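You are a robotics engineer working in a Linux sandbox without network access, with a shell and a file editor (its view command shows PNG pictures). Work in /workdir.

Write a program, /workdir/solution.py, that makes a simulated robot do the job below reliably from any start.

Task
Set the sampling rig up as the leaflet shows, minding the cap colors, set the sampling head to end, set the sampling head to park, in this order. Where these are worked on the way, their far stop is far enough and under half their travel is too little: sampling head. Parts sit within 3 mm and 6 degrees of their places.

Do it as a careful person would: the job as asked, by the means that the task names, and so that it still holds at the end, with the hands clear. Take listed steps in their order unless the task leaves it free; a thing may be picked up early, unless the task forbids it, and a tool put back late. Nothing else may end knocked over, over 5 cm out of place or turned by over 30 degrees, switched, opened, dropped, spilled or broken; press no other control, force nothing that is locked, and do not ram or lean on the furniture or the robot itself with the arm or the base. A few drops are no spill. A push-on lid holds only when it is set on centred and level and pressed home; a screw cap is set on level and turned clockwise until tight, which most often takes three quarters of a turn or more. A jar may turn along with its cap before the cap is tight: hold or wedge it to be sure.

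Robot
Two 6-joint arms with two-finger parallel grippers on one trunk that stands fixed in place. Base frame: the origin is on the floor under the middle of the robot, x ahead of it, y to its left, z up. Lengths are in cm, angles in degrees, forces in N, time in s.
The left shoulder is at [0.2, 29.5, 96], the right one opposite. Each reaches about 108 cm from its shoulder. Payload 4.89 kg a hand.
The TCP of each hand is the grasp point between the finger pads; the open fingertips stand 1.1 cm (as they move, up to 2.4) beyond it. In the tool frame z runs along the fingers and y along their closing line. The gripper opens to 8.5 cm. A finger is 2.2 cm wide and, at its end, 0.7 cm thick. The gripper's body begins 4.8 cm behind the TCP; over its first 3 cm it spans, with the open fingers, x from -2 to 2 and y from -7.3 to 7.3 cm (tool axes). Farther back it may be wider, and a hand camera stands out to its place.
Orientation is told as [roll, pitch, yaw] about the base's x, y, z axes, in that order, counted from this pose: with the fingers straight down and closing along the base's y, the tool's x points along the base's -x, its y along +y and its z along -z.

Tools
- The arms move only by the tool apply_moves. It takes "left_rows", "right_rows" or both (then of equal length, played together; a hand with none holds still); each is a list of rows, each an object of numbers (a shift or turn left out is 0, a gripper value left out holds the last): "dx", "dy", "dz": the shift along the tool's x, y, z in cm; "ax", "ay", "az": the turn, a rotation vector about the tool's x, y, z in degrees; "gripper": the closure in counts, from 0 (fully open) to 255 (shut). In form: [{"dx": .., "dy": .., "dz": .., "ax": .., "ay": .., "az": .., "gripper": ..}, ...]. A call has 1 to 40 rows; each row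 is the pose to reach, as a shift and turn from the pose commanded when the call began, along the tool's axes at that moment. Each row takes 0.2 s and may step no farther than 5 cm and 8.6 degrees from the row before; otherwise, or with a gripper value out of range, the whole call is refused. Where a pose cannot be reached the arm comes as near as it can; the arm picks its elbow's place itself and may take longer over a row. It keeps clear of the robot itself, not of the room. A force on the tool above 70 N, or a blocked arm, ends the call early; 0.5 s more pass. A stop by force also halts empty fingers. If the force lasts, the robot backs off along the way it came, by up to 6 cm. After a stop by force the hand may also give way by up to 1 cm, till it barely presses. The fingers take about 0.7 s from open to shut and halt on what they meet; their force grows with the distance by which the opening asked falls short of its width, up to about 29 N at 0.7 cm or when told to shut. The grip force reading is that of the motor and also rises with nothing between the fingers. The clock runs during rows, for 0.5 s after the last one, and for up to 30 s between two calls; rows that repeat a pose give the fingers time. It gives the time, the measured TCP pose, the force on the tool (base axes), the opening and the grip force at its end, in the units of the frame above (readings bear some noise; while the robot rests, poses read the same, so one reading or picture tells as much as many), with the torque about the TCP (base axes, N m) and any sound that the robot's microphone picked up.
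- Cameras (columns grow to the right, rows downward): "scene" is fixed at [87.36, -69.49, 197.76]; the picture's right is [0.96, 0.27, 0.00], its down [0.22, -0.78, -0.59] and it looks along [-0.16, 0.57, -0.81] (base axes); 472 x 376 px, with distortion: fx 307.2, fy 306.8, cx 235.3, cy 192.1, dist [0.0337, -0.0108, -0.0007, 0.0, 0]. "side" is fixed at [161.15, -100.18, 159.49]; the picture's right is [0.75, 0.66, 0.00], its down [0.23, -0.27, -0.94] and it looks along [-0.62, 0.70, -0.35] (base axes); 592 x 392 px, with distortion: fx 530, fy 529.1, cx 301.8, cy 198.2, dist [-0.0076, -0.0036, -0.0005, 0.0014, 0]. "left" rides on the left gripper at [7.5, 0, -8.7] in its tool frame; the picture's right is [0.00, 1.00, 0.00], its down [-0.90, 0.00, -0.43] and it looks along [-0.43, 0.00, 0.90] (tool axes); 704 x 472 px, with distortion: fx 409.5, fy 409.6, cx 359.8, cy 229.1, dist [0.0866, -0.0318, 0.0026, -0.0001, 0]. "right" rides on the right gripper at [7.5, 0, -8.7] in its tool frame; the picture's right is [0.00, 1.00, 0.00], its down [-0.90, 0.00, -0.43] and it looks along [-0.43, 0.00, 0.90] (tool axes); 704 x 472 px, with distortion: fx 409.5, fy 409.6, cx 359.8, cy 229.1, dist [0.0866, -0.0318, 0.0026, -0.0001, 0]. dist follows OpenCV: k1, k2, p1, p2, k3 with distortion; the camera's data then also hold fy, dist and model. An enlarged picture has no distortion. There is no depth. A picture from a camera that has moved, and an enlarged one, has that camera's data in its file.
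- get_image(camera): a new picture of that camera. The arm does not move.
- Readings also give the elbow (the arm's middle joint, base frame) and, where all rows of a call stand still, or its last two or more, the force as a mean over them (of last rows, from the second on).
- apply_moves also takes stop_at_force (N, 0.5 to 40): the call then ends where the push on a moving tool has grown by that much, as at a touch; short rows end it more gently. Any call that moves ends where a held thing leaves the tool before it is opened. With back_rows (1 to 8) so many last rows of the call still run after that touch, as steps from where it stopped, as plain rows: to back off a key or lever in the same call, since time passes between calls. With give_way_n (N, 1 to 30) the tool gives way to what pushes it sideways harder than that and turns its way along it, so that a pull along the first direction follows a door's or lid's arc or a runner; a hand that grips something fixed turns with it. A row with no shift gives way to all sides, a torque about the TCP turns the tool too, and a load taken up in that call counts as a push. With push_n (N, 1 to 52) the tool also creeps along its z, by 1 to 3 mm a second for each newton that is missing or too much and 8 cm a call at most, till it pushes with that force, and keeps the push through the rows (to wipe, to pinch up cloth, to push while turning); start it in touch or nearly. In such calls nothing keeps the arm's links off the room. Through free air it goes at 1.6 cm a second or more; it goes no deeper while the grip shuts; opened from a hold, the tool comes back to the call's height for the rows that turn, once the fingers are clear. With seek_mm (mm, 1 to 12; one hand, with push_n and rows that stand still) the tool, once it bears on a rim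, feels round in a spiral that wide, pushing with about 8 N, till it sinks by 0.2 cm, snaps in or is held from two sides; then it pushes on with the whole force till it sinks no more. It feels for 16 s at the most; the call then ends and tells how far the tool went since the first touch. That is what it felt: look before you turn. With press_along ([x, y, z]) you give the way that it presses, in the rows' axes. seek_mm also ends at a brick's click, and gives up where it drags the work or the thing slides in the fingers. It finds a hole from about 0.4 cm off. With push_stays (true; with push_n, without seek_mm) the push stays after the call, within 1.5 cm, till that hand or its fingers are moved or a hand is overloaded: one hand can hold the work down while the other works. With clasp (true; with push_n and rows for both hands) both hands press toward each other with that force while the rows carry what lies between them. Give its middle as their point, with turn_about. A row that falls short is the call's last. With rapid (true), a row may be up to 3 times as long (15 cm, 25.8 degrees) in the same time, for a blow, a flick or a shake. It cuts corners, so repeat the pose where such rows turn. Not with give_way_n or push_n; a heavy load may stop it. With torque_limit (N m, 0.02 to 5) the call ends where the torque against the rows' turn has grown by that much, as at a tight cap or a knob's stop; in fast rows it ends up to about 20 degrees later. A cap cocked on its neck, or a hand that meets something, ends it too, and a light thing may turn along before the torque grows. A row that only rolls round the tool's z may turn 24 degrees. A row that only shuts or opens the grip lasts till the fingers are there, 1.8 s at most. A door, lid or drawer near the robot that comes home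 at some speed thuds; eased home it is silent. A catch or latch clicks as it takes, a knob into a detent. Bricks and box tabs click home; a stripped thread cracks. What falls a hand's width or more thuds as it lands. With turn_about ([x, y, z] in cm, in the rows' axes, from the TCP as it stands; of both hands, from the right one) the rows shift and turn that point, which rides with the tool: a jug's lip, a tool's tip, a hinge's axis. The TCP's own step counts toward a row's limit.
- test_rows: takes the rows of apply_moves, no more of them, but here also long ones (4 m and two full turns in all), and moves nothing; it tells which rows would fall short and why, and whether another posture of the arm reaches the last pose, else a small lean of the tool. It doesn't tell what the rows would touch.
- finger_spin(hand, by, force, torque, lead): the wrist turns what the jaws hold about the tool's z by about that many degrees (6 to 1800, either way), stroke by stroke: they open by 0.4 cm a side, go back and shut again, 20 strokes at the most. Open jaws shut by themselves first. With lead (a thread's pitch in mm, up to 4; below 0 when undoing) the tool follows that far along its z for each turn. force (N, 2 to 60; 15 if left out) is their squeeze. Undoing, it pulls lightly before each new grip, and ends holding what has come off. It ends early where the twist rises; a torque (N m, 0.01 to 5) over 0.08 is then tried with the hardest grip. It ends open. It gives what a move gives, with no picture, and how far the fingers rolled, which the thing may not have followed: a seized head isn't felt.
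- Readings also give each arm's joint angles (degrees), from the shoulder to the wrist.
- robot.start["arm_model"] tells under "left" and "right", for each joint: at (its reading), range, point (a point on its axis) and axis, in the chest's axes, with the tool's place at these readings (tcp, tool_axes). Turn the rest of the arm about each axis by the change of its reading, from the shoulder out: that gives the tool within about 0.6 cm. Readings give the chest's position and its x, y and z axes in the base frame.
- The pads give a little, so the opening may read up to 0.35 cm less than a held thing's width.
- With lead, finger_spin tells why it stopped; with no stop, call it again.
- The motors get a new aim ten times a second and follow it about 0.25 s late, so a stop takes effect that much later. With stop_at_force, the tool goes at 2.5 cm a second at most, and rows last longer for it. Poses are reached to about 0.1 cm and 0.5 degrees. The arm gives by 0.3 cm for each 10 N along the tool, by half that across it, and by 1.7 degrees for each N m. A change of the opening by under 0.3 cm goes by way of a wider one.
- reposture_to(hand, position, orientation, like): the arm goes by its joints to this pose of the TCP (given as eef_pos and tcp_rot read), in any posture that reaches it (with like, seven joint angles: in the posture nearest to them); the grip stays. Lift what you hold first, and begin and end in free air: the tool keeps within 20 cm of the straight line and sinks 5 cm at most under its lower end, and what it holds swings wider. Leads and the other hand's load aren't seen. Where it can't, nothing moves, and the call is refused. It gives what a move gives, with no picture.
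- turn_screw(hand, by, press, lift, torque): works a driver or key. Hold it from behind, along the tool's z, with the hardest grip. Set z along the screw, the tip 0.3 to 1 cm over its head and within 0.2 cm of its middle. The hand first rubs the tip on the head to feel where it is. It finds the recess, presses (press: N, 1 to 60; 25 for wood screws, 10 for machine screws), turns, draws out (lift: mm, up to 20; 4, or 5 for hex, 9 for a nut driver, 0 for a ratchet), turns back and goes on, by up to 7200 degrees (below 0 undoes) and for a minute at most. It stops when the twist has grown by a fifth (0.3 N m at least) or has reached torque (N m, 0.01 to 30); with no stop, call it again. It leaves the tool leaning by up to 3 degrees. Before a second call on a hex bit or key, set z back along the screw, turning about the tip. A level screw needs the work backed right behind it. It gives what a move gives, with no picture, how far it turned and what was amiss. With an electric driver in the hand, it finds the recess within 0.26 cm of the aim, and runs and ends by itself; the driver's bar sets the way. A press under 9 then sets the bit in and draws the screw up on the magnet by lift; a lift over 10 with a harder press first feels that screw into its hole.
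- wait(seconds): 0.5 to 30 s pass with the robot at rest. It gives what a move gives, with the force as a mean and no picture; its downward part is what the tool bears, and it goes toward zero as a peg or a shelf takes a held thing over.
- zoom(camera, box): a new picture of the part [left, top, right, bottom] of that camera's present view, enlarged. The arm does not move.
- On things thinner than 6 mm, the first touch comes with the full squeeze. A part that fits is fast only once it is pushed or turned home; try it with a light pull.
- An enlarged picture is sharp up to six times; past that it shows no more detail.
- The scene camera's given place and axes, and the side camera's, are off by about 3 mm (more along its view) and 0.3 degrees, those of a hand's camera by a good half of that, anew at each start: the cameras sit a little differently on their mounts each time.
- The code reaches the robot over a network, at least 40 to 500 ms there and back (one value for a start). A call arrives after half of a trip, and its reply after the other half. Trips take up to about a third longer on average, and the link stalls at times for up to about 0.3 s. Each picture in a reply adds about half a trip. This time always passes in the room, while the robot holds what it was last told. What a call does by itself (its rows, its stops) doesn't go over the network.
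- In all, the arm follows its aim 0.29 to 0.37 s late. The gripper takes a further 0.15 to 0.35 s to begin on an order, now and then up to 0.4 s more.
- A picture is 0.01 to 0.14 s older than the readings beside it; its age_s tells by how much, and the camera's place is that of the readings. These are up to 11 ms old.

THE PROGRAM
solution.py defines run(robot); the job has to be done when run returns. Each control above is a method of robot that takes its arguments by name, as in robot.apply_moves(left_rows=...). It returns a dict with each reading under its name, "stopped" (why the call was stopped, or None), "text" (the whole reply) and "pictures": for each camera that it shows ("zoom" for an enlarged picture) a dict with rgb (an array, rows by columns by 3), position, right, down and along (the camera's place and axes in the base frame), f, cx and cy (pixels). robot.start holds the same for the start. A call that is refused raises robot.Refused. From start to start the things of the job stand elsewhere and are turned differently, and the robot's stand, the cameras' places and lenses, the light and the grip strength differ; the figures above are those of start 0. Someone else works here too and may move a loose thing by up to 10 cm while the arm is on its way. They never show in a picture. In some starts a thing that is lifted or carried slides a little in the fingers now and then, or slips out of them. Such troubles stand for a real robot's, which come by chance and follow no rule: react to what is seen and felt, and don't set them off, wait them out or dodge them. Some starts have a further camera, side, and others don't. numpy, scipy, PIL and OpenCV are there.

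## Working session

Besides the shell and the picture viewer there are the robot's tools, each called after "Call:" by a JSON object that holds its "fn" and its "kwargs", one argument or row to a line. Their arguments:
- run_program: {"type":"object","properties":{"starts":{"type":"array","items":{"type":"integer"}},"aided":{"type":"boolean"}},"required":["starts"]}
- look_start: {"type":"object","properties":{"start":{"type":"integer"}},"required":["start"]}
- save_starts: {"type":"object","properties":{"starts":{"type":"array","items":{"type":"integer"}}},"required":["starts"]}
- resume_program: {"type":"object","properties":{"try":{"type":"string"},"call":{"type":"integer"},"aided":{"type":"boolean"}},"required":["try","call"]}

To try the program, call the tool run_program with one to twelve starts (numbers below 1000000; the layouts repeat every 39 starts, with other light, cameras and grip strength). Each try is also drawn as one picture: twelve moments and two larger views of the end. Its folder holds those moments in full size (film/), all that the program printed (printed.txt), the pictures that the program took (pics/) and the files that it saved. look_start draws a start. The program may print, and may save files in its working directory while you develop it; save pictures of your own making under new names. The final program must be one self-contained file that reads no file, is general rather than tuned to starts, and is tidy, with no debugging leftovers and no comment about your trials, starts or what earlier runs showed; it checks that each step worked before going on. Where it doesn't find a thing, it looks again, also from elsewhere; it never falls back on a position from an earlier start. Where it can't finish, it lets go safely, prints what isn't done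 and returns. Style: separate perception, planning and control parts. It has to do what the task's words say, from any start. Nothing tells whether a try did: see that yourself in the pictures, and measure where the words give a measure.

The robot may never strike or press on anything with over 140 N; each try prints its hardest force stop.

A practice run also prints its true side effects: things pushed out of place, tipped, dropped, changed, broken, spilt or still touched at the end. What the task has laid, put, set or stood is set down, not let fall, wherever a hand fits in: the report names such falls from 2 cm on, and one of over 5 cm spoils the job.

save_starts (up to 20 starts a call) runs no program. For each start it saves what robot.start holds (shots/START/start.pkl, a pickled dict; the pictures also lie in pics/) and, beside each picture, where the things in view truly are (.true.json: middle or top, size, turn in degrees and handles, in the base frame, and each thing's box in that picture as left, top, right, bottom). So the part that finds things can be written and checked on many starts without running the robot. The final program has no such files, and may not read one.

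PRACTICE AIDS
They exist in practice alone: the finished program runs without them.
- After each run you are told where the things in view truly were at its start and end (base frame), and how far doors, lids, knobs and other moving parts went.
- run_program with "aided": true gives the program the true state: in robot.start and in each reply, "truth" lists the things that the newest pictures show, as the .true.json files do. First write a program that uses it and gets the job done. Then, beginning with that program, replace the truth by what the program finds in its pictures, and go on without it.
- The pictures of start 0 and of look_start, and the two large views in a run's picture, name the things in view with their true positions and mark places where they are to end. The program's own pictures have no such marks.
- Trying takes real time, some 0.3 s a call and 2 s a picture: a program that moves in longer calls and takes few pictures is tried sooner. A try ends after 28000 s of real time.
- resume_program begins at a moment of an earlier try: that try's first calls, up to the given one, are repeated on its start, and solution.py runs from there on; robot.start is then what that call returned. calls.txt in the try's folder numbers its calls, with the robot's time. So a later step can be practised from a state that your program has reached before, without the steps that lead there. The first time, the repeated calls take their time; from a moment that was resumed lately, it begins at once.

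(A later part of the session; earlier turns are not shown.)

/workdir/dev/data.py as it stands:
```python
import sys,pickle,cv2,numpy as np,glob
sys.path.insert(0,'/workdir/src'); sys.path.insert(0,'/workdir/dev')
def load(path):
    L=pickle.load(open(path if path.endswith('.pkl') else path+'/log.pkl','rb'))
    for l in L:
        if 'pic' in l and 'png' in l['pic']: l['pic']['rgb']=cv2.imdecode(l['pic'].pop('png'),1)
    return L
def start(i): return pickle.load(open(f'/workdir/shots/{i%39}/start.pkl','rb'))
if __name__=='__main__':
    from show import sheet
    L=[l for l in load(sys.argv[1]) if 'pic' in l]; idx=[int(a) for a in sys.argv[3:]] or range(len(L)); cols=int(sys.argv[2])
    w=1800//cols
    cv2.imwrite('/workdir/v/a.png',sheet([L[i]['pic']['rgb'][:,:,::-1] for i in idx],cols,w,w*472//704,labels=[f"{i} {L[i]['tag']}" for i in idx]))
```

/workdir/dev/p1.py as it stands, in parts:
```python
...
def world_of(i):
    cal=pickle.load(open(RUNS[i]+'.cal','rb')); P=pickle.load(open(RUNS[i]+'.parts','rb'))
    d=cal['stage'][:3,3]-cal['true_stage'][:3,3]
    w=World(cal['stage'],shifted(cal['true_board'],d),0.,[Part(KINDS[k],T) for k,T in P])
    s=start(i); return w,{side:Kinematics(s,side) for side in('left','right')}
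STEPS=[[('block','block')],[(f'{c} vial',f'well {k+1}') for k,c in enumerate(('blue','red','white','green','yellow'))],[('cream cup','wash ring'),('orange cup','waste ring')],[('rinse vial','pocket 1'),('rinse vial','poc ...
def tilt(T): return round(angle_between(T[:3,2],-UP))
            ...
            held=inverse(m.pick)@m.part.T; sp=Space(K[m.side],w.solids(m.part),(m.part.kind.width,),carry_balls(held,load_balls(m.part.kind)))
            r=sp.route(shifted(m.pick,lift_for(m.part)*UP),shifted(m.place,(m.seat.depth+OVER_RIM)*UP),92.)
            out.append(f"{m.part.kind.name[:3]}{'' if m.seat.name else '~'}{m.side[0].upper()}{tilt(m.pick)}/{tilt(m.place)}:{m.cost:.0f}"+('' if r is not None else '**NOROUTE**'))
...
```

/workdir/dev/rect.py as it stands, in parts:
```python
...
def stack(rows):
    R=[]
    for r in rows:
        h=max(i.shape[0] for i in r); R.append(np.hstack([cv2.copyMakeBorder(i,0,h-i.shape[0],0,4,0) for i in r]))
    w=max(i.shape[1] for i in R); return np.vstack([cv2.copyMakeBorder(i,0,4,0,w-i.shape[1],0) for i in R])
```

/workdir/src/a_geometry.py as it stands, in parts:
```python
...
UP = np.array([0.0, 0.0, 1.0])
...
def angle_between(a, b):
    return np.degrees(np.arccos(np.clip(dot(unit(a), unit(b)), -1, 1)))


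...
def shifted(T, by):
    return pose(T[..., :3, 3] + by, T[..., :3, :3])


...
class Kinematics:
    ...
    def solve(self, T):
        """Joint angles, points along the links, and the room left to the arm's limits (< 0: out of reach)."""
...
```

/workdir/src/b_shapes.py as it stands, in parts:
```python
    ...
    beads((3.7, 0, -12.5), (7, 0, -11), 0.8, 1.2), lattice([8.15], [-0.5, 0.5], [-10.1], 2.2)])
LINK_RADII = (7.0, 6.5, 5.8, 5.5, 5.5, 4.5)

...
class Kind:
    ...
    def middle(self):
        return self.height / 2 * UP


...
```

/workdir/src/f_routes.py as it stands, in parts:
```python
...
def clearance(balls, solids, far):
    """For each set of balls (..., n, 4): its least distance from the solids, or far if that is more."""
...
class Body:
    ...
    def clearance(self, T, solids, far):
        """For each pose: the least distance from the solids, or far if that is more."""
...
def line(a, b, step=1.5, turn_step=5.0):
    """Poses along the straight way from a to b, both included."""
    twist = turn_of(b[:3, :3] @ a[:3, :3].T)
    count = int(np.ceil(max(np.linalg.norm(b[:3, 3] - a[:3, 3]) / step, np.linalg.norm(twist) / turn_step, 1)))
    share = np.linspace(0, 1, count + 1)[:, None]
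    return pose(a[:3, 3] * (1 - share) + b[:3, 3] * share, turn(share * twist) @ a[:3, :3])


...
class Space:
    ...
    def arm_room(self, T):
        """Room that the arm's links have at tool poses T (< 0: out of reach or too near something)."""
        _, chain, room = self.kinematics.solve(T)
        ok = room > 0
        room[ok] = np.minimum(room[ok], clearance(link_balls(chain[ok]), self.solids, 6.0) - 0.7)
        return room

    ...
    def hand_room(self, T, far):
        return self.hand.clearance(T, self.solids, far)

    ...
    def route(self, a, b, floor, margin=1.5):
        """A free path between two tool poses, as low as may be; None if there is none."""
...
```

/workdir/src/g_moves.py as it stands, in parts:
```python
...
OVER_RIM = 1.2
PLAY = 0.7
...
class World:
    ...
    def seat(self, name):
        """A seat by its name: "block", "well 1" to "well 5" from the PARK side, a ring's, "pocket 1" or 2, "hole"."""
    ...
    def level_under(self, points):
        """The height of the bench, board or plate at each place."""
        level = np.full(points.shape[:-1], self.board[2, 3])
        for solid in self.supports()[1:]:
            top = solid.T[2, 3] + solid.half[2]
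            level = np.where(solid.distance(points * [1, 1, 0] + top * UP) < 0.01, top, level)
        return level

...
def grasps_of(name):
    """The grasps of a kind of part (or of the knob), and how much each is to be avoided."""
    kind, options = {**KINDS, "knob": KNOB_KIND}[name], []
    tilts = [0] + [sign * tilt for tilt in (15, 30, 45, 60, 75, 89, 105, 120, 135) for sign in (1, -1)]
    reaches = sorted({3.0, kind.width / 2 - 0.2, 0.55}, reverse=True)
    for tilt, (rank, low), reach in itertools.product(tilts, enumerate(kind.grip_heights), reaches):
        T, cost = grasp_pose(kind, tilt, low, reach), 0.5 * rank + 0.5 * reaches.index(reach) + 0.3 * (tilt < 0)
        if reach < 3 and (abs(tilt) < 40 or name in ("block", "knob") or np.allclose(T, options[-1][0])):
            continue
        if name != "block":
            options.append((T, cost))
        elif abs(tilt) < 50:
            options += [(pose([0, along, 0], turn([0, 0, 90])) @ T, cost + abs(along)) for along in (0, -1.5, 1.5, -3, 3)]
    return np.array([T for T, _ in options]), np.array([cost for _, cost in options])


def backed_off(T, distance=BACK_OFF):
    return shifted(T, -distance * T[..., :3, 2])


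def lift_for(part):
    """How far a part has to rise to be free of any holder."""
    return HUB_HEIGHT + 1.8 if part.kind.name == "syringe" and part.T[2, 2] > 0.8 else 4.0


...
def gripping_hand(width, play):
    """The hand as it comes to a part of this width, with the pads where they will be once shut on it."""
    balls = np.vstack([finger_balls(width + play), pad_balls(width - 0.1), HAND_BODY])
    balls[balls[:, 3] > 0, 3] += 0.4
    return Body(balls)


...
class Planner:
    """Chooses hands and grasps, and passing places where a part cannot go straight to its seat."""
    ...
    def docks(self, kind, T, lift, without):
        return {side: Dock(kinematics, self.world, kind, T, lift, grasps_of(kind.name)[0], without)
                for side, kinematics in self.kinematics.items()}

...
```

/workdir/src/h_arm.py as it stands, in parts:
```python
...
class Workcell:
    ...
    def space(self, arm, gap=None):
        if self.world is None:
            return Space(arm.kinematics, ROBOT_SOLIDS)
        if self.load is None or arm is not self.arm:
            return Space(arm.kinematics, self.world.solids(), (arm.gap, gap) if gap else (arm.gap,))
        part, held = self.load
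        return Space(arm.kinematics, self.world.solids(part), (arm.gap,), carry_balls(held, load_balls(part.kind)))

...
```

View /workdir/v/a.png

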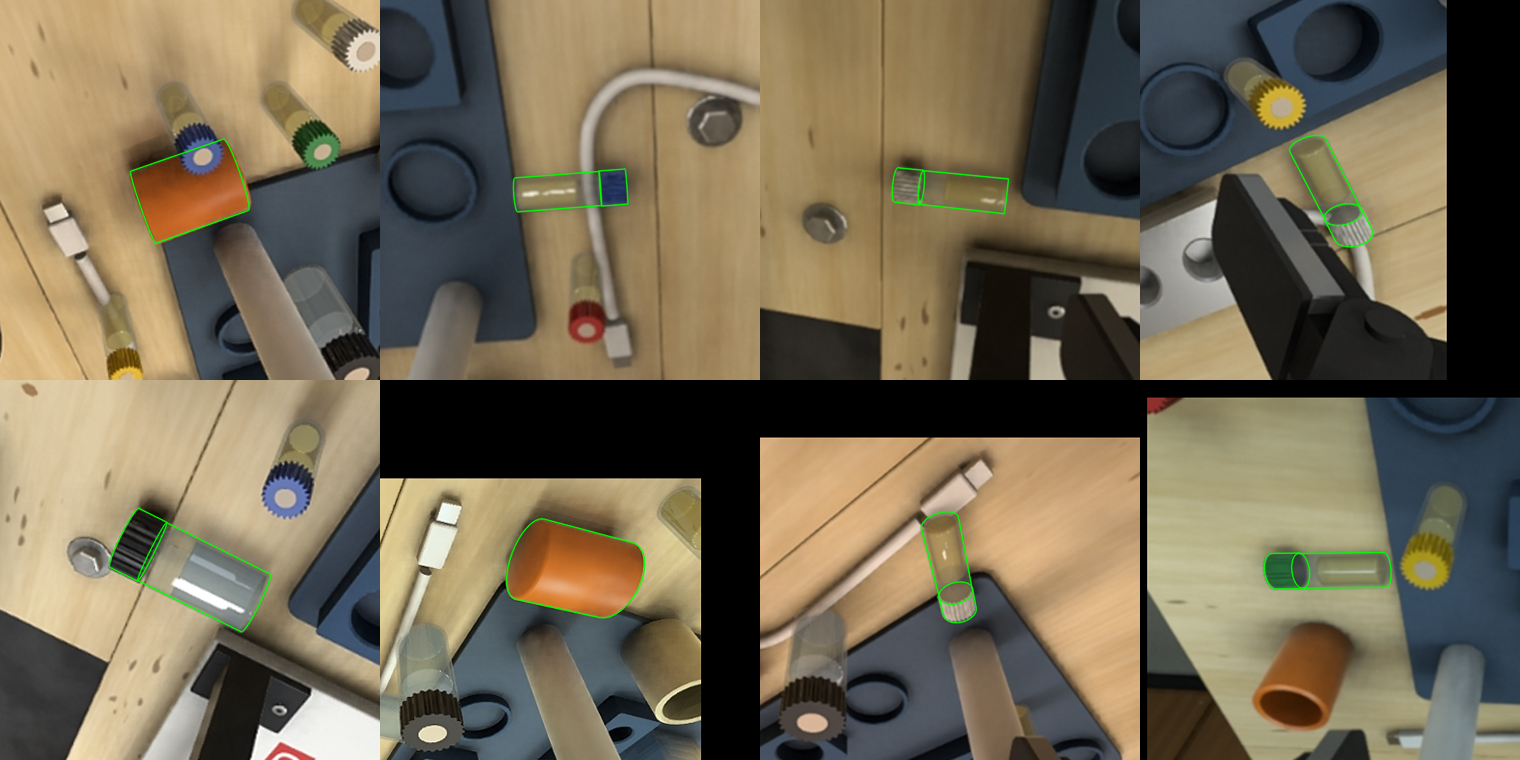

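```bash
cd /workdir; cat > dev/p3.py <<'E'
from p1 import *
np.set_printoptions(precision=2,suppress=True,linewidth=170)
for i,name in ((8,'blue vial'),(22,'white vial')):
    w,K=world_of(i); p=min((p for p in w.parts if p.kind.name==name),key=lambda p:p.T[2,2])
    pl=Planner(K,w); G,c=grasps_of(name)
    d=pl.docks(p.kind,p.T,4.,(p,))['right']
    print(i,'bench',w.board[2,3],'mid',p.middle)
    for g in range(len(G)):
        s=np.argmin(np.abs(d.tools[g,:,2,1])+ (d.tools[g,:,2,2]>0)); T=d.tools[g,s]
        if tilt(T)>50 or G[g][0,2]>0: continue
        rooms=[float(gripping_hand(d.width,PLAY).clearance(T[None],gr,.7)[0]) for gr in d.groups]
        print(' tilt',round(angle_between(G[g][:3,2],-UP)),G[g][:3,3],'tool',tilt(T),'reach',K['right'].solve(np.stack([T,backed_off(T),shifted(T,4*UP)]))[2],np.array(rooms))
E
python3 dev/p3.py 2>&1 | head -120
```

```text
8 bench 90.74641494643714 mid [ 79.95 -37.94  91.38]
 tilt 45 [0.88 0.   4.96] tool 45 reach [ -7.16 -12.37  -8.17] [-1.   0.7  0.7  0.7  0.7]
 tilt 45 [1.96 0.   4.96] tool 45 reach [ -7.42 -12.66  -8.47] [0.08 0.7  0.7  0.7  0.7 ]
 tilt 45 [0.88 0.   5.51] tool 45 reach [ -7.7  -12.9   -8.71] [-1.   0.7  0.7  0.7  0.7]
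 tilt 45 [1.96 0.   5.51] tool 45 reach [ -7.96 -13.19  -9.01] [0.08 0.7  0.7  0.7  0.7 ]
 tilt 45 [0.88 0.   3.91] tool 45 reach [ -6.13 -11.35  -7.15] [-1.   0.7  0.7  0.7  0.7]
 tilt 45 [1.96 0.   3.91] tool 45 reach [ -6.39 -11.64  -7.46] [0.08 0.7  0.7  0.7  0.7 ]
 tilt 60 [1.08 0.   4.63] tool 30 reach [-0.91 -5.35 -2.09] [-0.96  0.7   0.7   0.7   0.7 ]
 tilt 60 [2.12 0.   4.63] tool 30 reach [-1.2  -5.69 -2.43] [0.08 0.7  0.7  0.7  0.7 ]
 tilt 60 [1.08 0.   5.18] tool 30 reach [-1.44 -5.88 -2.62] [-0.96  0.7   0.7   0.7   0.7 ]
 tilt 60 [2.12 0.   5.18] tool 30 reach [-1.73 -6.22 -2.95] [0.08 0.7  0.7  0.7  0.7 ]
 tilt 60 [1.08 0.   3.58] tool 30 reach [-0.89 -4.35 -1.08] [-0.96  0.7   0.7   0.7   0.05]
 tilt 60 [2.12 0.   3.58] tool 30 reach [-0.89 -4.69 -1.43] [0.08 0.7  0.7  0.7  0.09]
 tilt 75 [1.2  0.   4.15] tool 15 reach [-0.63 -0.66 -0.63] [-0.82  0.7   0.7   0.7  -0.05]
 tilt 75 [2.1  0.   4.15] tool 15 reach [-0.63 -0.66 -0.63] [0.08 0.7  0.7  0.7  0.09]
 tilt 75 [1.2 0.  4.7] tool 15 reach [-0.64 -0.67 -0.64] [-0.82  0.7   0.7   0.7   0.49]
 tilt 75 [2.1 0.  4.7] tool 15 reach [-0.64 -0.67 -0.64] [0.08 0.7  0.7  0.7  0.5 ]
 tilt 75 [1.2 0.  3.1] tool 15 reach [-0.61 -0.64 -0.61] [-0.81  0.7   0.7   0.7  -1.03]
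 tilt 75 [2.1 0.  3.1] tool 15 reach [-0.61 -0.64 -0.61] [ 0.08  0.7   0.7   0.7  -0.38]
 tilt 89 [1.25 0.   3.59] tool 1 reach [-0.43 -0.43 -0.43] [-0.59  0.7   0.7   0.7  -1.15]
 tilt 89 [1.92 0.   3.59] tool 1 reach [-0.43 -0.43 -0.43] [ 0.08  0.7   0.7   0.7  -0.6 ]
 tilt 89 [1.25 0.   4.14] tool 1 reach [-0.45 -0.45 -0.45] [-0.59  0.7   0.7   0.7  -0.66]
 tilt 89 [1.92 0.   4.14] tool 1 reach [-0.45 -0.45 -0.45] [ 0.08  0.7   0.7   0.7  -0.45]
 tilt 89 [1.25 0.   2.54] tool 1 reach [-0.41 -0.41 -0.41] [-0.59  0.7   0.7   0.7  -1.19]
 tilt 89 [1.92 0.   2.54] tool 1 reach [-0.41 -0.41 -0.41] [ 0.08  0.7   0.7   0.7  -0.62]
 tilt 105 [1.2  0.   0.55] tool 15 reach [-0.23 -0.18 -0.23] [-0.81 -0.13  0.7  -0.31 -0.13]
 tilt 105 [2.1  0.   0.55] tool 15 reach [-0.23 -0.18 -0.23] [ 0.09  0.09  0.7  -0.31 -0.18]
 tilt 105 [1.2 0.  0. ] tool 15 reach [-0.21 -0.16 -0.21] [-0.81 -0.22  0.7  -0.81 -0.4 ]
 tilt 105 [2.1 0.  0. ] tool 15 reach [-0.21 -0.16 -0.21] [ 0.09 -0.11  0.7  -0.81 -0.46]
 tilt 105 [1.2 0.  1.6] tool 15 reach [-0.26 -0.21 -0.26] [-0.81  0.7   0.7   0.5  -0.56]
 tilt 105 [2.1 0.  1.6] tool 15 reach [-0.26 -0.21 -0.26] [ 0.08  0.7   0.7   0.52 -0.22]
 tilt 120 [1.08 0.   0.07] tool 30 reach [-0.24 -0.13 -0.24] [-0.95 -0.11  0.7  -1.87 -1.27]
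 tilt 120 [2.12 0.   0.07] tool 30 reach [-0.24 -0.13 -0.24] [ 0.09  0.1   0.7  -1.87 -1.27]
 tilt 120 [ 1.08  0.   -0.48] tool 30 reach [-0.22 -0.11 -0.22] [-0.95 -0.26  0.7  -1.97 -1.37]
 tilt 120 [ 2.12  0.   -0.48] tool 30 reach [-0.22 -0.11 -0.22] [ 0.09 -0.11  0.7  -1.97 -1.37]
 tilt 120 [1.08 0.   1.12] tool 30 reach [-0.27 -0.17 -0.27] [-0.96  0.49  0.7  -1.25 -1.11]
 tilt 120 [2.12 0.   1.12] tool 30 reach [-0.27 -0.17 -0.27] [ 0.08  0.7   0.7  -1.25 -0.68]
 tilt 135 [ 0.88  0.   -0.26] tool 45 reach [-0.43 -0.27 -0.43] [-0.99 -0.28  0.7  -1.82 -1.61]
 tilt 135 [ 1.96  0.   -0.26] tool 45 reach [-0.43 -0.27 -0.43] [ 0.09  0.18  0.7  -1.82 -1.22]
 tilt 135 [ 0.88  0.   -0.81] tool 45 reach [-0.41 -0.25 -0.41] [-0.99 -0.29  0.7  -1.62 -1.66]
 tilt 135 [ 1.96  0.   -0.81] tool 45 reach [-0.41 -0.25 -0.41] [ 0.09 -0.07  0.7  -1.63 -1.13]
 tilt 135 [0.88 0.   0.79] tool 45 reach [-0.47 -0.32 -0.47] [-0.99  0.38  0.7  -2.13 -1.59]
 tilt 135 [1.96 0.   0.79] tool 45 reach [-0.47 -0.32 -0.47] [ 0.08  0.7   0.7  -2.13 -1.65]
22 bench 90.71738542297021 mid [65.33 -8.42 91.39]
 tilt 45 [0.88 0.   4.96] tool 45 reach [ 0.08 -4.48 -0.58] [-0.95  0.7   0.7  -6.76  0.7 ]
 tilt 45 [1.96 0.   4.96] tool 45 reach [ 0.08 -4.8  -0.91] [ 0.12  0.7   0.7  -7.08  0.7 ]
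 tilt 45 [0.88 0.   5.51] tool 45 reach [ 0.02 -4.98 -1.07] [-0.95  0.7   0.7  -7.28  0.7 ]
 tilt 45 [1.96 0.   5.51] tool 45 reach [-0.25 -5.29 -1.4 ] [ 0.12  0.7   0.7  -7.51  0.7 ]
 tilt 45 [0.88 0.   3.91] tool 45 reach [ 0.1  -3.53  0.1 ] [-0.95  0.7   0.65 -6.57  0.7 ]
 tilt 45 [1.96 0.   3.91] tool 45 reach [ 0.1  -3.85  0.03] [ 0.12  0.7   0.7  -6.61  0.7 ]
 tilt 60 [1.08 0.   4.63] tool 30 reach [0.78 0.67 0.78] [-0.92  0.7   0.7  -7.86  0.7 ]
 tilt 60 [2.12 0.   4.63] tool 30 reach [0.78 0.67 0.78] [ 0.12  0.7   0.7  -7.86  0.7 ]
 tilt 60 [1.08 0.   5.18] tool 30 reach [0.75 0.65 0.75] [-0.92  0.7   0.7  -8.41  0.7 ]
 tilt 60 [2.12 0.   5.18] tool 30 reach [0.75 0.65 0.75] [ 0.12  0.7   0.7  -8.41  0.7 ]
 tilt 60 [1.08 0.   3.58] tool 30 reach [0.82 0.7  0.82] [-0.92  0.7   0.6  -6.81  0.7 ]
 tilt 60 [2.12 0.   3.58] tool 30 reach [0.82 0.7  0.82] [ 0.12  0.7   0.63 -6.81  0.7 ]
 tilt 75 [1.2  0.   4.15] tool 15 reach [1.4  1.32 1.4 ] [-0.77  0.7   0.7  -5.76  0.7 ]
 tilt 75 [2.1  0.   4.15] tool 15 reach [1.4  1.32 1.4 ] [ 0.12  0.7   0.7  -5.76  0.7 ]
 tilt 75 [1.2 0.  4.7] tool 15 reach [1.37 1.3  1.37] [-0.77  0.7   0.7  -6.31  0.7 ]
 tilt 75 [2.1 0.  4.7] tool 15 reach [1.37 1.3  1.37] [ 0.12  0.7   0.7  -6.18  0.7 ]
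 tilt 75 [1.2 0.  3.1] tool 15 reach [1.45 1.37 1.45] [-0.77  0.7   0.52 -4.71  0.7 ]
 tilt 75 [2.1 0.  3.1] tool 15 reach [1.45 1.37 1.45] [ 0.12  0.7   0.52 -4.71  0.7 ]
 tilt 89 [1.25 0.   3.59] tool 1 reach [1.87 1.86 1.87] [-0.55  0.7   0.7  -3.04  0.7 ]
 tilt 89 [1.92 0.   3.59] tool 1 reach [1.87 1.86 1.87] [ 0.12  0.7   0.7  -3.04  0.7 ]
 tilt 89 [1.25 0.   4.14] tool 1 reach [1.84 1.83 1.84] [-0.55  0.7   0.7  -3.59  0.7 ]
 tilt 89 [1.92 0.   4.14] tool 1 reach [1.84 1.83 1.84] [ 0.12  0.7   0.7  -3.59  0.7 ]
 tilt 89 [1.25 0.   2.54] tool 1 reach [1.93 1.93 1.93] [-0.55  0.7   0.45 -1.99  0.7 ]
 tilt 89 [1.92 0.   2.54] tool 1 reach [1.93 1.93 1.93] [ 0.12  0.7   0.45 -1.99  0.7 ]
 tilt 105 [1.2  0.   0.55] tool 15 reach [2.38 2.5  2.38] [-0.77  0.35  0.43 -1.79  0.7 ]
 tilt 105 [2.1  0.   0.55] tool 15 reach [2.38 2.5  2.38] [ 0.12  0.52  0.44 -1.79  0.7 ]
 tilt 105 [1.2 0.  0. ] tool 15 reach [2.43 2.55 2.43] [-0.77 -0.19  0.43 -1.92  0.7 ]
 tilt 105 [2.1 0.  0. ] tool 15 reach [2.43 2.55 2.43] [ 0.12  0.11  0.43 -1.92  0.7 ]
 tilt 105 [1.2 0.  1.6] tool 15 reach [2.3  2.42 2.3 ] [-0.77  0.7   0.44 -1.71  0.7 ]
 tilt 105 [2.1 0.  1.6] tool 15 reach [2.3  2.42 2.3 ] [ 0.12  0.7   0.43 -1.71  0.7 ]
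 tilt 120 [1.08 0.   0.07] tool 30 reach [2.42 2.69 2.42] [-0.92  0.04  0.43 -1.55  0.7 ]
 tilt 120 [2.12 0.   0.07] tool 30 reach [2.42 2.69 2.42] [ 0.12  0.52  0.44 -1.55  0.7 ]
 tilt 120 [ 1.08  0.   -0.48] tool 30 reach [2.47 2.75 2.47] [-0.92 -0.14  0.44 -1.17  0.7 ]
 tilt 120 [ 2.12  0.   -0.48] tool 30 reach [2.47 2.75 2.47] [ 0.12  0.07  0.45 -1.17  0.7 ]
 tilt 120 [1.08 0.   1.12] tool 30 reach [2.33 2.6  2.33] [-0.92  0.7   0.44 -2.01  0.7 ]
 tilt 120 [2.12 0.   1.12] tool 30 reach [2.33 2.6  2.33] [ 0.12  0.7   0.43 -2.01  0.7 ]
 tilt 135 [ 0.88  0.   -0.26] tool 45 reach [2.04 2.45 2.04] [-0.95 -0.12 -0.06 -0.78  0.7 ]
 tilt 135 [ 1.96  0.   -0.26] tool 45 reach [2.04 2.45 2.04] [ 0.12  0.54  0.44 -0.78  0.7 ]
 tilt 135 [ 0.88  0.   -0.81] tool 45 reach [2.09 2.5  2.09] [-0.95 -0.28 -0.06 -0.74  0.7 ]
 tilt 135 [ 1.96  0.   -0.81] tool 45 reach [2.09 2.5  2.09] [ 0.12  0.17  0.45 -0.52  0.7 ]
 tilt 135 [0.88 0.   0.79] tool 45 reach [1.95 2.34 1.95] [-0.95  0.52 -0.06 -1.55  0.7 ]
 tilt 135 [1.96 0.   0.79] tool 45 reach [1.95 2.34 1.95] [ 0.12  0.7   0.43 -1.55  0.7 ]
```

```bash
cd /workdir; cat > dev/p3.py <<'E'
from p1 import *
np.set_printoptions(precision=2,suppress=True,linewidth=170)
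for i,name in ((8,'blue vial'),(22,'white vial'),(25,'white vial')):
    w,K=world_of(i); p=min((p for p in w.parts if p.kind.name==name),key=lambda p:p.T[2,2])
    pl=Planner(K,w); G,c=grasps_of(name)
    d=pl.docks(p.kind,p.T,4.,(p,))['right']
    print(i,'bench',w.board[2,3],'mid',p.middle,K['right'].range.ravel())
    for g in range(len(G)):
        s=np.argmin(np.abs(d.tools[g,:,2,1])+ (d.tools[g,:,2,2]>0)); T=d.tools[g,s]
        if tilt(T)>35 or G[g][0,2]<0 or abs(G[g][0,3])<1.5: continue
        rooms=[float(gripping_hand(d.width,PLAY).clearance(T[None],gr,.7)[0]) for gr in d.groups]
        print(' tilt',round(angle_between(G[g][:3,2],-UP)),G[g][:3,3],'tool',tilt(T),'reach',K['right'].solve(np.stack([T,backed_off(T),shifted(T,4*UP)]))[2],np.array(rooms),d.space.arm_room(T[None]),K['right'].solve(T)[0].round())
E
python3 dev/p3.py 2>&1 | head -120
```

```text
8 bench 90.74641494643714 mid [ 79.95 -37.94  91.38] [-170.  170.  -95.  112.    2.  164.  -66.  273. -170.  170. -175.  175.]
 tilt 60 [-2.12  0.    4.63] tool 30 reach [-1.2  -5.69 -2.43] [0.08 0.7  0.7  0.7  0.7 ] [-1.2] [-6. 73. -0. 43. 93. -5.]
 tilt 60 [-2.12  0.    5.18] tool 30 reach [-1.73 -6.22 -2.95] [0.08 0.7  0.7  0.7  0.7 ] [-1.73] [-6. 74. -0. 44. 93. -5.]
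 tilt 60 [-2.12  0.    3.58] tool 30 reach [-0.18 -4.69 -1.43] [0.08 0.7  0.7  0.7  0.09] [-0.18] [-6. 67. 13. 50. 93. -5.]
 tilt 75 [-2.1   0.    4.15] tool 15 reach [5.85 2.38 4.5 ] [0.08 0.7  0.7  0.7  0.09] [4.44] [-7. 50. 46. 81. 92. -6.]
 tilt 75 [-2.1  0.   4.7] tool 15 reach [5.32 1.86 3.99] [0.08 0.7  0.7  0.7  0.5 ] [4.22] [-6. 51. 44. 80. 92. -6.]
 tilt 75 [-2.1  0.   3.1] tool 15 reach [6.85 3.36 5.5 ] [ 0.08  0.7   0.7   0.7  -0.38] [4.94] [-7. 48. 50. 82. 92. -7.]
 tilt 89 [-1.92  0.    3.59] tool 1 reach [12.87 10.62 11.49] [ 0.08  0.7   0.7   0.7  -0.6 ] [3.86] [ -7.  39.  67. 105.  90.  -7.]
 tilt 89 [-1.92  0.    4.14] tool 1 reach [12.34 10.11 10.98] [ 0.08  0.7   0.7   0.7  -0.45] [4.28] [ -7.  40.  66. 105.  90.  -7.]
 tilt 89 [-1.92  0.    2.54] tool 1 reach [13.88 11.6  12.48] [ 0.08  0.7   0.7   0.7  -0.62] [3.09] [ -7.  38.  70. 106.  90.  -7.]
 tilt 105 [-2.1   0.    0.55] tool 15 reach [17.59 17.7  17.71] [ 0.09  0.09  0.7  -0.31 -0.18] [0.35] [ -8.  29.  90. 133.  88.  -8.]
 tilt 105 [-2.1  0.   0. ] tool 15 reach [17.33 17.66 17.71] [ 0.09 -0.11  0.7  -0.81 -0.46] [0.33] [ -8.  28.  91. 134.  88.  -8.]
 tilt 105 [-2.1  0.   1.6] tool 15 reach [17.72 17.71 17.72] [ 0.08  0.7   0.7   0.52 -0.22] [0.51] [ -8.  30.  88. 133.  88.  -8.]
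 tilt 120 [-2.12  0.    0.07] tool 30 reach [14.45 13.89 14.99] [ 0.09  0.1   0.7  -1.87 -1.27] [0.71] [ -9.  26. 102. 158.  85.  -8.]
 tilt 120 [-2.12  0.   -0.48] tool 30 reach [14.2  13.66 14.75] [ 0.09 -0.11  0.7  -1.97 -1.37] [0.99] [ -9.  26. 103. 159.  85.  -8.]
 tilt 120 [-2.12  0.    1.12] tool 30 reach [14.92 14.34 15.46] [ 0.08  0.7   0.7  -1.25 -0.68] [0.25] [ -9.  28. 100. 158.  85.  -8.]
22 bench 90.71738542297021 mid [65.33 -8.42 91.39] [-170.  170.  -95.  112.    2.  164.  -66.  273. -170.  170. -175.  175.]
 tilt 60 [-2.12  0.    4.63] tool 30 reach [5.97 1.58 4.63] [ 0.12  0.7   0.7  -4.55  0.7 ] [-4.28] [15. 50. 47. 67. 83. 12.]
 tilt 60 [-2.12  0.    5.18] tool 30 reach [5.48 1.1  4.15] [ 0.12  0.7   0.7  -4.82  0.7 ] [-4.28] [15. 50. 45. 66. 83. 12.]
 tilt 60 [-2.12  0.    3.58] tool 30 reach [6.9  2.5  5.55] [ 0.12  0.7   0.63 -3.51  0.7 ] [-3.91] [15. 48. 50. 68. 83. 12.]
 tilt 75 [-2.1   0.    4.15] tool 15 reach [12.4   8.91 10.93] [ 0.12  0.7   0.7  -1.74  0.7 ] [-0.83] [16. 39. 66. 90. 86. 15.]
 tilt 75 [-2.1  0.   4.7] tool 15 reach [11.92  8.44 10.47] [ 0.12  0.7   0.7  -2.29  0.7 ] [-1.29] [16. 39. 65. 89. 86. 14.]
 tilt 75 [-2.1  0.   3.1] tool 15 reach [13.3   9.79 11.82] [ 0.12  0.7   0.52 -0.69  0.7 ] [0.09] [17. 37. 68. 91. 86. 15.]
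 tilt 89 [-1.92  0.    3.59] tool 1 reach [18.18 16.33 17.25] [0.12 0.7  0.7  0.19 0.7 ] [-0.59] [ 18.  31.  81. 111.  90.  16.]
 tilt 89 [-1.92  0.    4.14] tool 1 reach [18.18 15.88 16.79] [0.12 0.7  0.7  0.58 0.7 ] [-0.19] [ 18.  32.  80. 111.  90.  16.]
 tilt 89 [-1.92  0.    2.54] tool 1 reach [18.18 17.19 18.11] [ 0.12  0.7   0.45 -0.45  0.7 ] [-1.24] [ 18.  30.  83. 112.  90.  17.]
 tilt 105 [-2.1   0.    0.55] tool 15 reach [15.33 15.83 16.04] [ 0.12  0.52  0.44 -1.79  0.7 ] [-1.49] [ 20.  23.  99. 136.  95.  19.]
 tilt 105 [-2.1  0.   0. ] tool 15 reach [15.13 15.63 15.83] [ 0.12  0.11  0.43 -1.92  0.7 ] [-1.27] [ 21.  23.  99. 136.  95.  19.]
 tilt 105 [-2.1  0.   1.6] tool 15 reach [15.73 16.21 16.44] [ 0.12  0.7   0.43 -1.71  0.7 ] [-1.76] [ 20.  24.  97. 136.  95.  18.]
 tilt 120 [-2.12  0.    0.07] tool 30 reach [12.75 12.51 13.32] [ 0.12  0.52  0.44 -1.55  0.7 ] [0.98] [ 23.  22. 109. 159. 100.  19.]
 tilt 120 [-2.12  0.   -0.48] tool 30 reach [12.56 12.33 13.13] [ 0.12  0.07  0.45 -1.17  0.7 ] [1.44] [ 23.  21. 110. 159. 101.  19.]
 tilt 120 [-2.12  0.    1.12] tool 30 reach [13.12 12.86 13.68] [ 0.12  0.7   0.43 -2.01  0.7 ] [0.15] [ 22.  23. 108. 159. 100.  18.]
25 bench 90.75604656890808 mid [ 80.14 -33.36  91.41] [-170.  170.  -95.  112.    2.  164.  -66.  273. -170.  170. -175.  175.]
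 tilt 60 [-2.12  0.    4.63] tool 30 reach [-1.67 -6.14 -2.89] [ 0.1   0.7   0.7  -0.47  0.7 ] [-1.67] [-3. 74. -0. 44. 92. -3.]
 tilt 60 [-2.12  0.    5.18] tool 30 reach [-2.2  -6.66 -3.42] [ 0.1   0.7   0.7  -0.57  0.7 ] [-2.2] [-3. 74. -0. 44. 92. -3.]
 tilt 60 [-2.12  0.    3.58] tool 30 reach [-0.66 -5.14 -1.89] [ 0.1   0.7   0.7  -0.26  0.7 ] [-0.66] [-3. 71.  4. 45. 92. -3.]
 tilt 75 [-2.1   0.    4.15] tool 15 reach [5.36 1.92 4.03] [0.1 0.7 0.7 0.7 0.7] [0.73] [-3. 51. 44. 80. 91. -3.]
 tilt 75 [-2.1  0.   4.7] tool 15 reach [4.84 1.4  3.51] [0.1 0.7 0.7 0.7 0.7] [0.38] [-3. 52. 42. 79. 91. -3.]
 tilt 75 [-2.1  0.   3.1] tool 15 reach [6.37 2.9  5.02] [0.1  0.7  0.7  0.7  0.61] [1.47] [-3. 49. 48. 82. 91. -3.]
 tilt 89 [-1.92  0.    3.59] tool 1 reach [12.37 10.14 11.  ] [0.1  0.7  0.7  0.7  0.53] [3.91] [ -4.  40.  66. 105.  90.  -4.]
 tilt 89 [-1.92  0.    4.14] tool 1 reach [11.84  9.63 10.48] [0.1  0.7  0.7  0.7  0.54] [3.44] [ -4.  41.  64. 104.  90.  -4.]
 tilt 89 [-1.92  0.    2.54] tool 1 reach [13.37 11.12 11.98] [0.1  0.7  0.7  0.7  0.52] [4.83] [ -4.  39.  68. 106.  90.  -4.]
 tilt 105 [-2.1   0.    0.55] tool 15 reach [17.87 17.97 17.97] [0.1  0.29 0.7  0.7  0.64] [4.58] [ -4.  30.  89. 133.  89.  -4.]
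 tilt 105 [-2.1  0.   0. ] tool 15 reach [17.61 17.93 17.97] [ 0.1  -0.12  0.7   0.67  0.22] [4.56] [ -4.  29.  90. 134.  89.  -4.]
 tilt 105 [-2.1  0.   1.6] tool 15 reach [17.98 17.97 17.98] [0.1 0.7 0.7 0.7 0.7] [4.69] [ -4.  31.  86. 132.  89.  -4.]
 tilt 120 [-2.12  0.    0.07] tool 30 reach [14.74 14.17 15.28] [ 0.1   0.34  0.7   0.7  -0.61] [4.54] [ -5.  27. 101. 158.  88.  -4.]
 tilt 120 [-2.12  0.   -0.48] tool 30 reach [14.49 13.93 15.03] [ 0.1   0.04  0.7   0.39 -0.89] [4.72] [ -5.  27. 102. 159.  88.  -4.]
 tilt 120 [-2.12  0.    1.12] tool 30 reach [15.21 14.61 15.75] [0.1  0.7  0.7  0.7  0.19] [4.28] [ -5.  28.  99. 157.  88.  -4.]
```

```bash
cd /workdir; python3 - <<'E'
import re
def sub(f,a,b,n=1):
    s=open(f).read(); assert a in s,(f,a); open(f,'w').write(s.replace(a,b,n))
sub('src/b_shapes.py',"LINK_RADII = (7.0, 6.5, 5.8, 5.5, 5.5, 4.5)","LINK_RADII = (7.0, 6.5, 5.8, 5.5, 5.5, 3.9)")
sub('src/g_moves.py',"reaches = sorted({3.0, kind.width / 2 - 0.2, 0.55}, reverse=True)","reaches = sorted({3.0, kind.width / 2 - 0.25, 0.5}, reverse=True)")
sub('dev/p1.py',"return w,{side","""
    for p in w.parts:
        lv=w.level_under(p.middle)
        if abs(p.T[2,2])<.06 and abs(p.middle[2]-lv-p.kind.width/2)<.2: p.T=shifted(p.T,(lv+p.kind.width/2-.02-p.middle[2])*UP)
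    return w,{side""".replace("\n    for","pass\n    for",1))
sub('dev/p1.py',"""r=sp.route(shifted(m.pick,lift_for(m.part)*UP),shifted(m.place,(m.seat.depth+OVER_RIM)*UP),92.)""",
"""r=next((r for r in (sp.route(shifted(m.pick,lift_for(m.part)*UP),shifted(m.place,(m.seat.depth+OVER_RIM)*UP),92.,mg) for mg in (1.5,.6)) if r is not None),None)
            if r is None: pickle.dump((sp,shifted(m.pick,lift_for(m.part)*UP),shifted(m.place,(m.seat.depth+OVER_RIM)*UP)),open(f'/tmp/nr_{i}_{m.part.kind.name[:3]}.pkl','wb'))""")
E
rm -f /tmp/nr_*; (python3 dev/p1.py 8 22 25 2 34 > /tmp/a.txt 2>&1 &  python3 dev/p1.py 15 21 20 33 7 27 > /tmp/b.txt 2>&1; wait); cat /tmp/a.txt /tmp/b.txt
```

```text
8 bloR0/0:0 blu~R15/75:15 bluL0/0:0 redR0/0:0 whiL0/0:0 greR0/0:0 yelR0/0:0 creR0/0:0 oraR14/0:0 rinR30/30:1 rinR30/30:1 syrR30/30:3 | slide ('l', 30, np.float64(32.9)) 20 s
22 bloL15/15:1 whi~L1/1:16 whiL45/45:4 bluR0/0:0 redL0/0:0 greL0/0:0 yelL0/0:0 creL0/0:0 oraR0/0:0 rinL15/15:0 rinL15/15:0 syrL30/30:3 | slide ('l', 0, np.float64(32.9)) 14 s
25 bloR33/30:7 whi~R15/75:14 bluR0/0:0 redR15/15:1 whiL0/0:0 greR0/0:0 yelR0/0:0 creR0/0:0 oraR0/0:0 rinR30/30:1 rinR30/30:1 syrR30/30:3 | slide ('l', 30, np.float64(32.9)) 15 s
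2 bloL15/15:1 bluR0/0:0 redR0/0:0 whiR0/0:0 greR0/0:0 yelR0/0:0 oraR33/60:3**NOROUTE** creR0/0:0 rinR25/75:8 rinR15/15:0 syrR15/15:2 | slide ('l', 30, np.float64(32.9)) 16 s
34 bloL15/15:1 bluR0/0:0 redR0/0:0 whiR0/0:0 greL0/0:0 yelR15/15:1 oraR36/60:8**NOROUTE** creR0/0:0 rinR15/75:5 rinR30/30:1 syrR30/30:3 | slide ('l', 15, np.float64(32.9)) 21 s
15 bloR15/15:1 bluR0/0:0 redR0/0:0 whiR0/0:0 greR0/0:0 yelR0/0:0 creR0/0:0 oraR0/0:0 rinR30/30:1 rinR30/30:1 syrR30/30:3 | slide ('l', 45, np.float64(32.9)) 16 s
21 bloL12/0:0 rin~R30/30:12 whiR45/45:5 bluR0/0:0 redL0/0:0 greR0/0:0 yelR0/0:0 creR0/0:0 oraR14/0:0 rinR30/30:1 rinR30/30:1 syrR30/30:3 | slide ('l', 30, np.float64(32.9)) 17 s
20 bloL15/15:1 whi~R16/15:17 whiL45/45:4 bluR0/0:0 redR0/0:0 greR0/0:0 yelR0/0:0 creR0/0:0 oraR0/0:0 rinR45/45:2 rinR30/30:1 syrR45/45:4 | slide ('l', 30, np.float64(32.9)) 15 s
33 bloL15/15:1 bluR15/15:1 redL0/0:0 whiR0/0:0 greL0/0:0 yelR0/0:0 creL15/15:0 oraR15/15:0 rin~R10/89:16 rinL30/30:2 rinL0/0:0 syrL30/30:4 | slide ('l', 15, np.float64(32.9)) 16 s
7 bloL15/15:1 red~R1/89:17 bluL18/45:2 redL0/0:0 whiR0/0:0 greR0/0:0 yelR0/0:0 creR15/15:1 oraR15/15:0 rinL45/45:3 rinL30/30:1 syrR45/45:4 | slide ('l', 30, np.float64(32.9)) 19 s
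27 bloR15/15:1 gre~R1/1:16 greL45/45:4 bluR0/0:0 redR0/0:0 whiR0/0:0 yelR0/0:0 creR15/15:1 oraR0/0:0 rinL30/30:1 rinR30/30:1 syrR45/45:4 | slide ('l', 30, np.float64(32.9)) 15 s
```

```bash
cd /workdir; cat > dev/p4.py <<'E'
from p1 import *
np.set_printoptions(precision=2,suppress=True,linewidth=170)
for f in glob.glob('/tmp/nr_*'):
    sp,a,b=pickle.load(open(f,'rb'))
    for T in (a,b):
        path=line(T,shifted(T,20*UP))
        print(f,tilt(T),sp.hand_room(path,3.),sp.arm_room(path),sp.kinematics.solve(T)[0])
E
python3 dev/p4.py
```

```text
/tmp/nr_2_ora.pkl 33 [1.07 1.07 1.07 1.07 1.24 1.76 2.37 2.89 3.   3.   3.   3.   3.   3.   3.  ] [3.56 3.56 3.56 3.56 3.56 3.56 3.56 3.56 3.56 3.56 3.31 2.52 1.71 0.89 0.05] [-16.87  38.21  59.58  65.26  92.86 156.75]
/tmp/nr_2_ora.pkl 60 [0.48 1.37 0.43 0.   0.   0.01 0.99 2.24 3.   3.   3.   3.   3.   3.   3.  ] [3.1  3.1  3.1  3.16 3.47 3.62 3.62 3.62 3.62 3.62 3.62 3.62 3.62 3.62 3.62] [ 50.04  36.61  79.54  99.49 148.54 -70.67]
/tmp/nr_34_ora.pkl 36 [0.71 0.71 0.71 0.71 0.78 1.32 1.89 2.8  3.   3.   3.   3.   3.   3.   3.  ] [5.3 5.3 5.3 5.3 5.3 5.3 5.3 5.3 5.3 5.3 5.3 5.3 5.3 5.3 5.3] [-20.37  11.68 115.71 150.62  61.17 -13.12]
/tmp/nr_34_ora.pkl 60 [0.48 0.75 0.11 0.   0.   0.45 1.7  2.96 3.   3.   3.   3.   3.   3.   3.  ] [ 3.1   3.1   3.11  3.3   3.74  3.77  3.77  3.64  3.11  2.55  1.98  1.38  0.76  0.12 -0.54] [ 51.99  52.26  49.21  81.7  147.9  -67.  ]
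```

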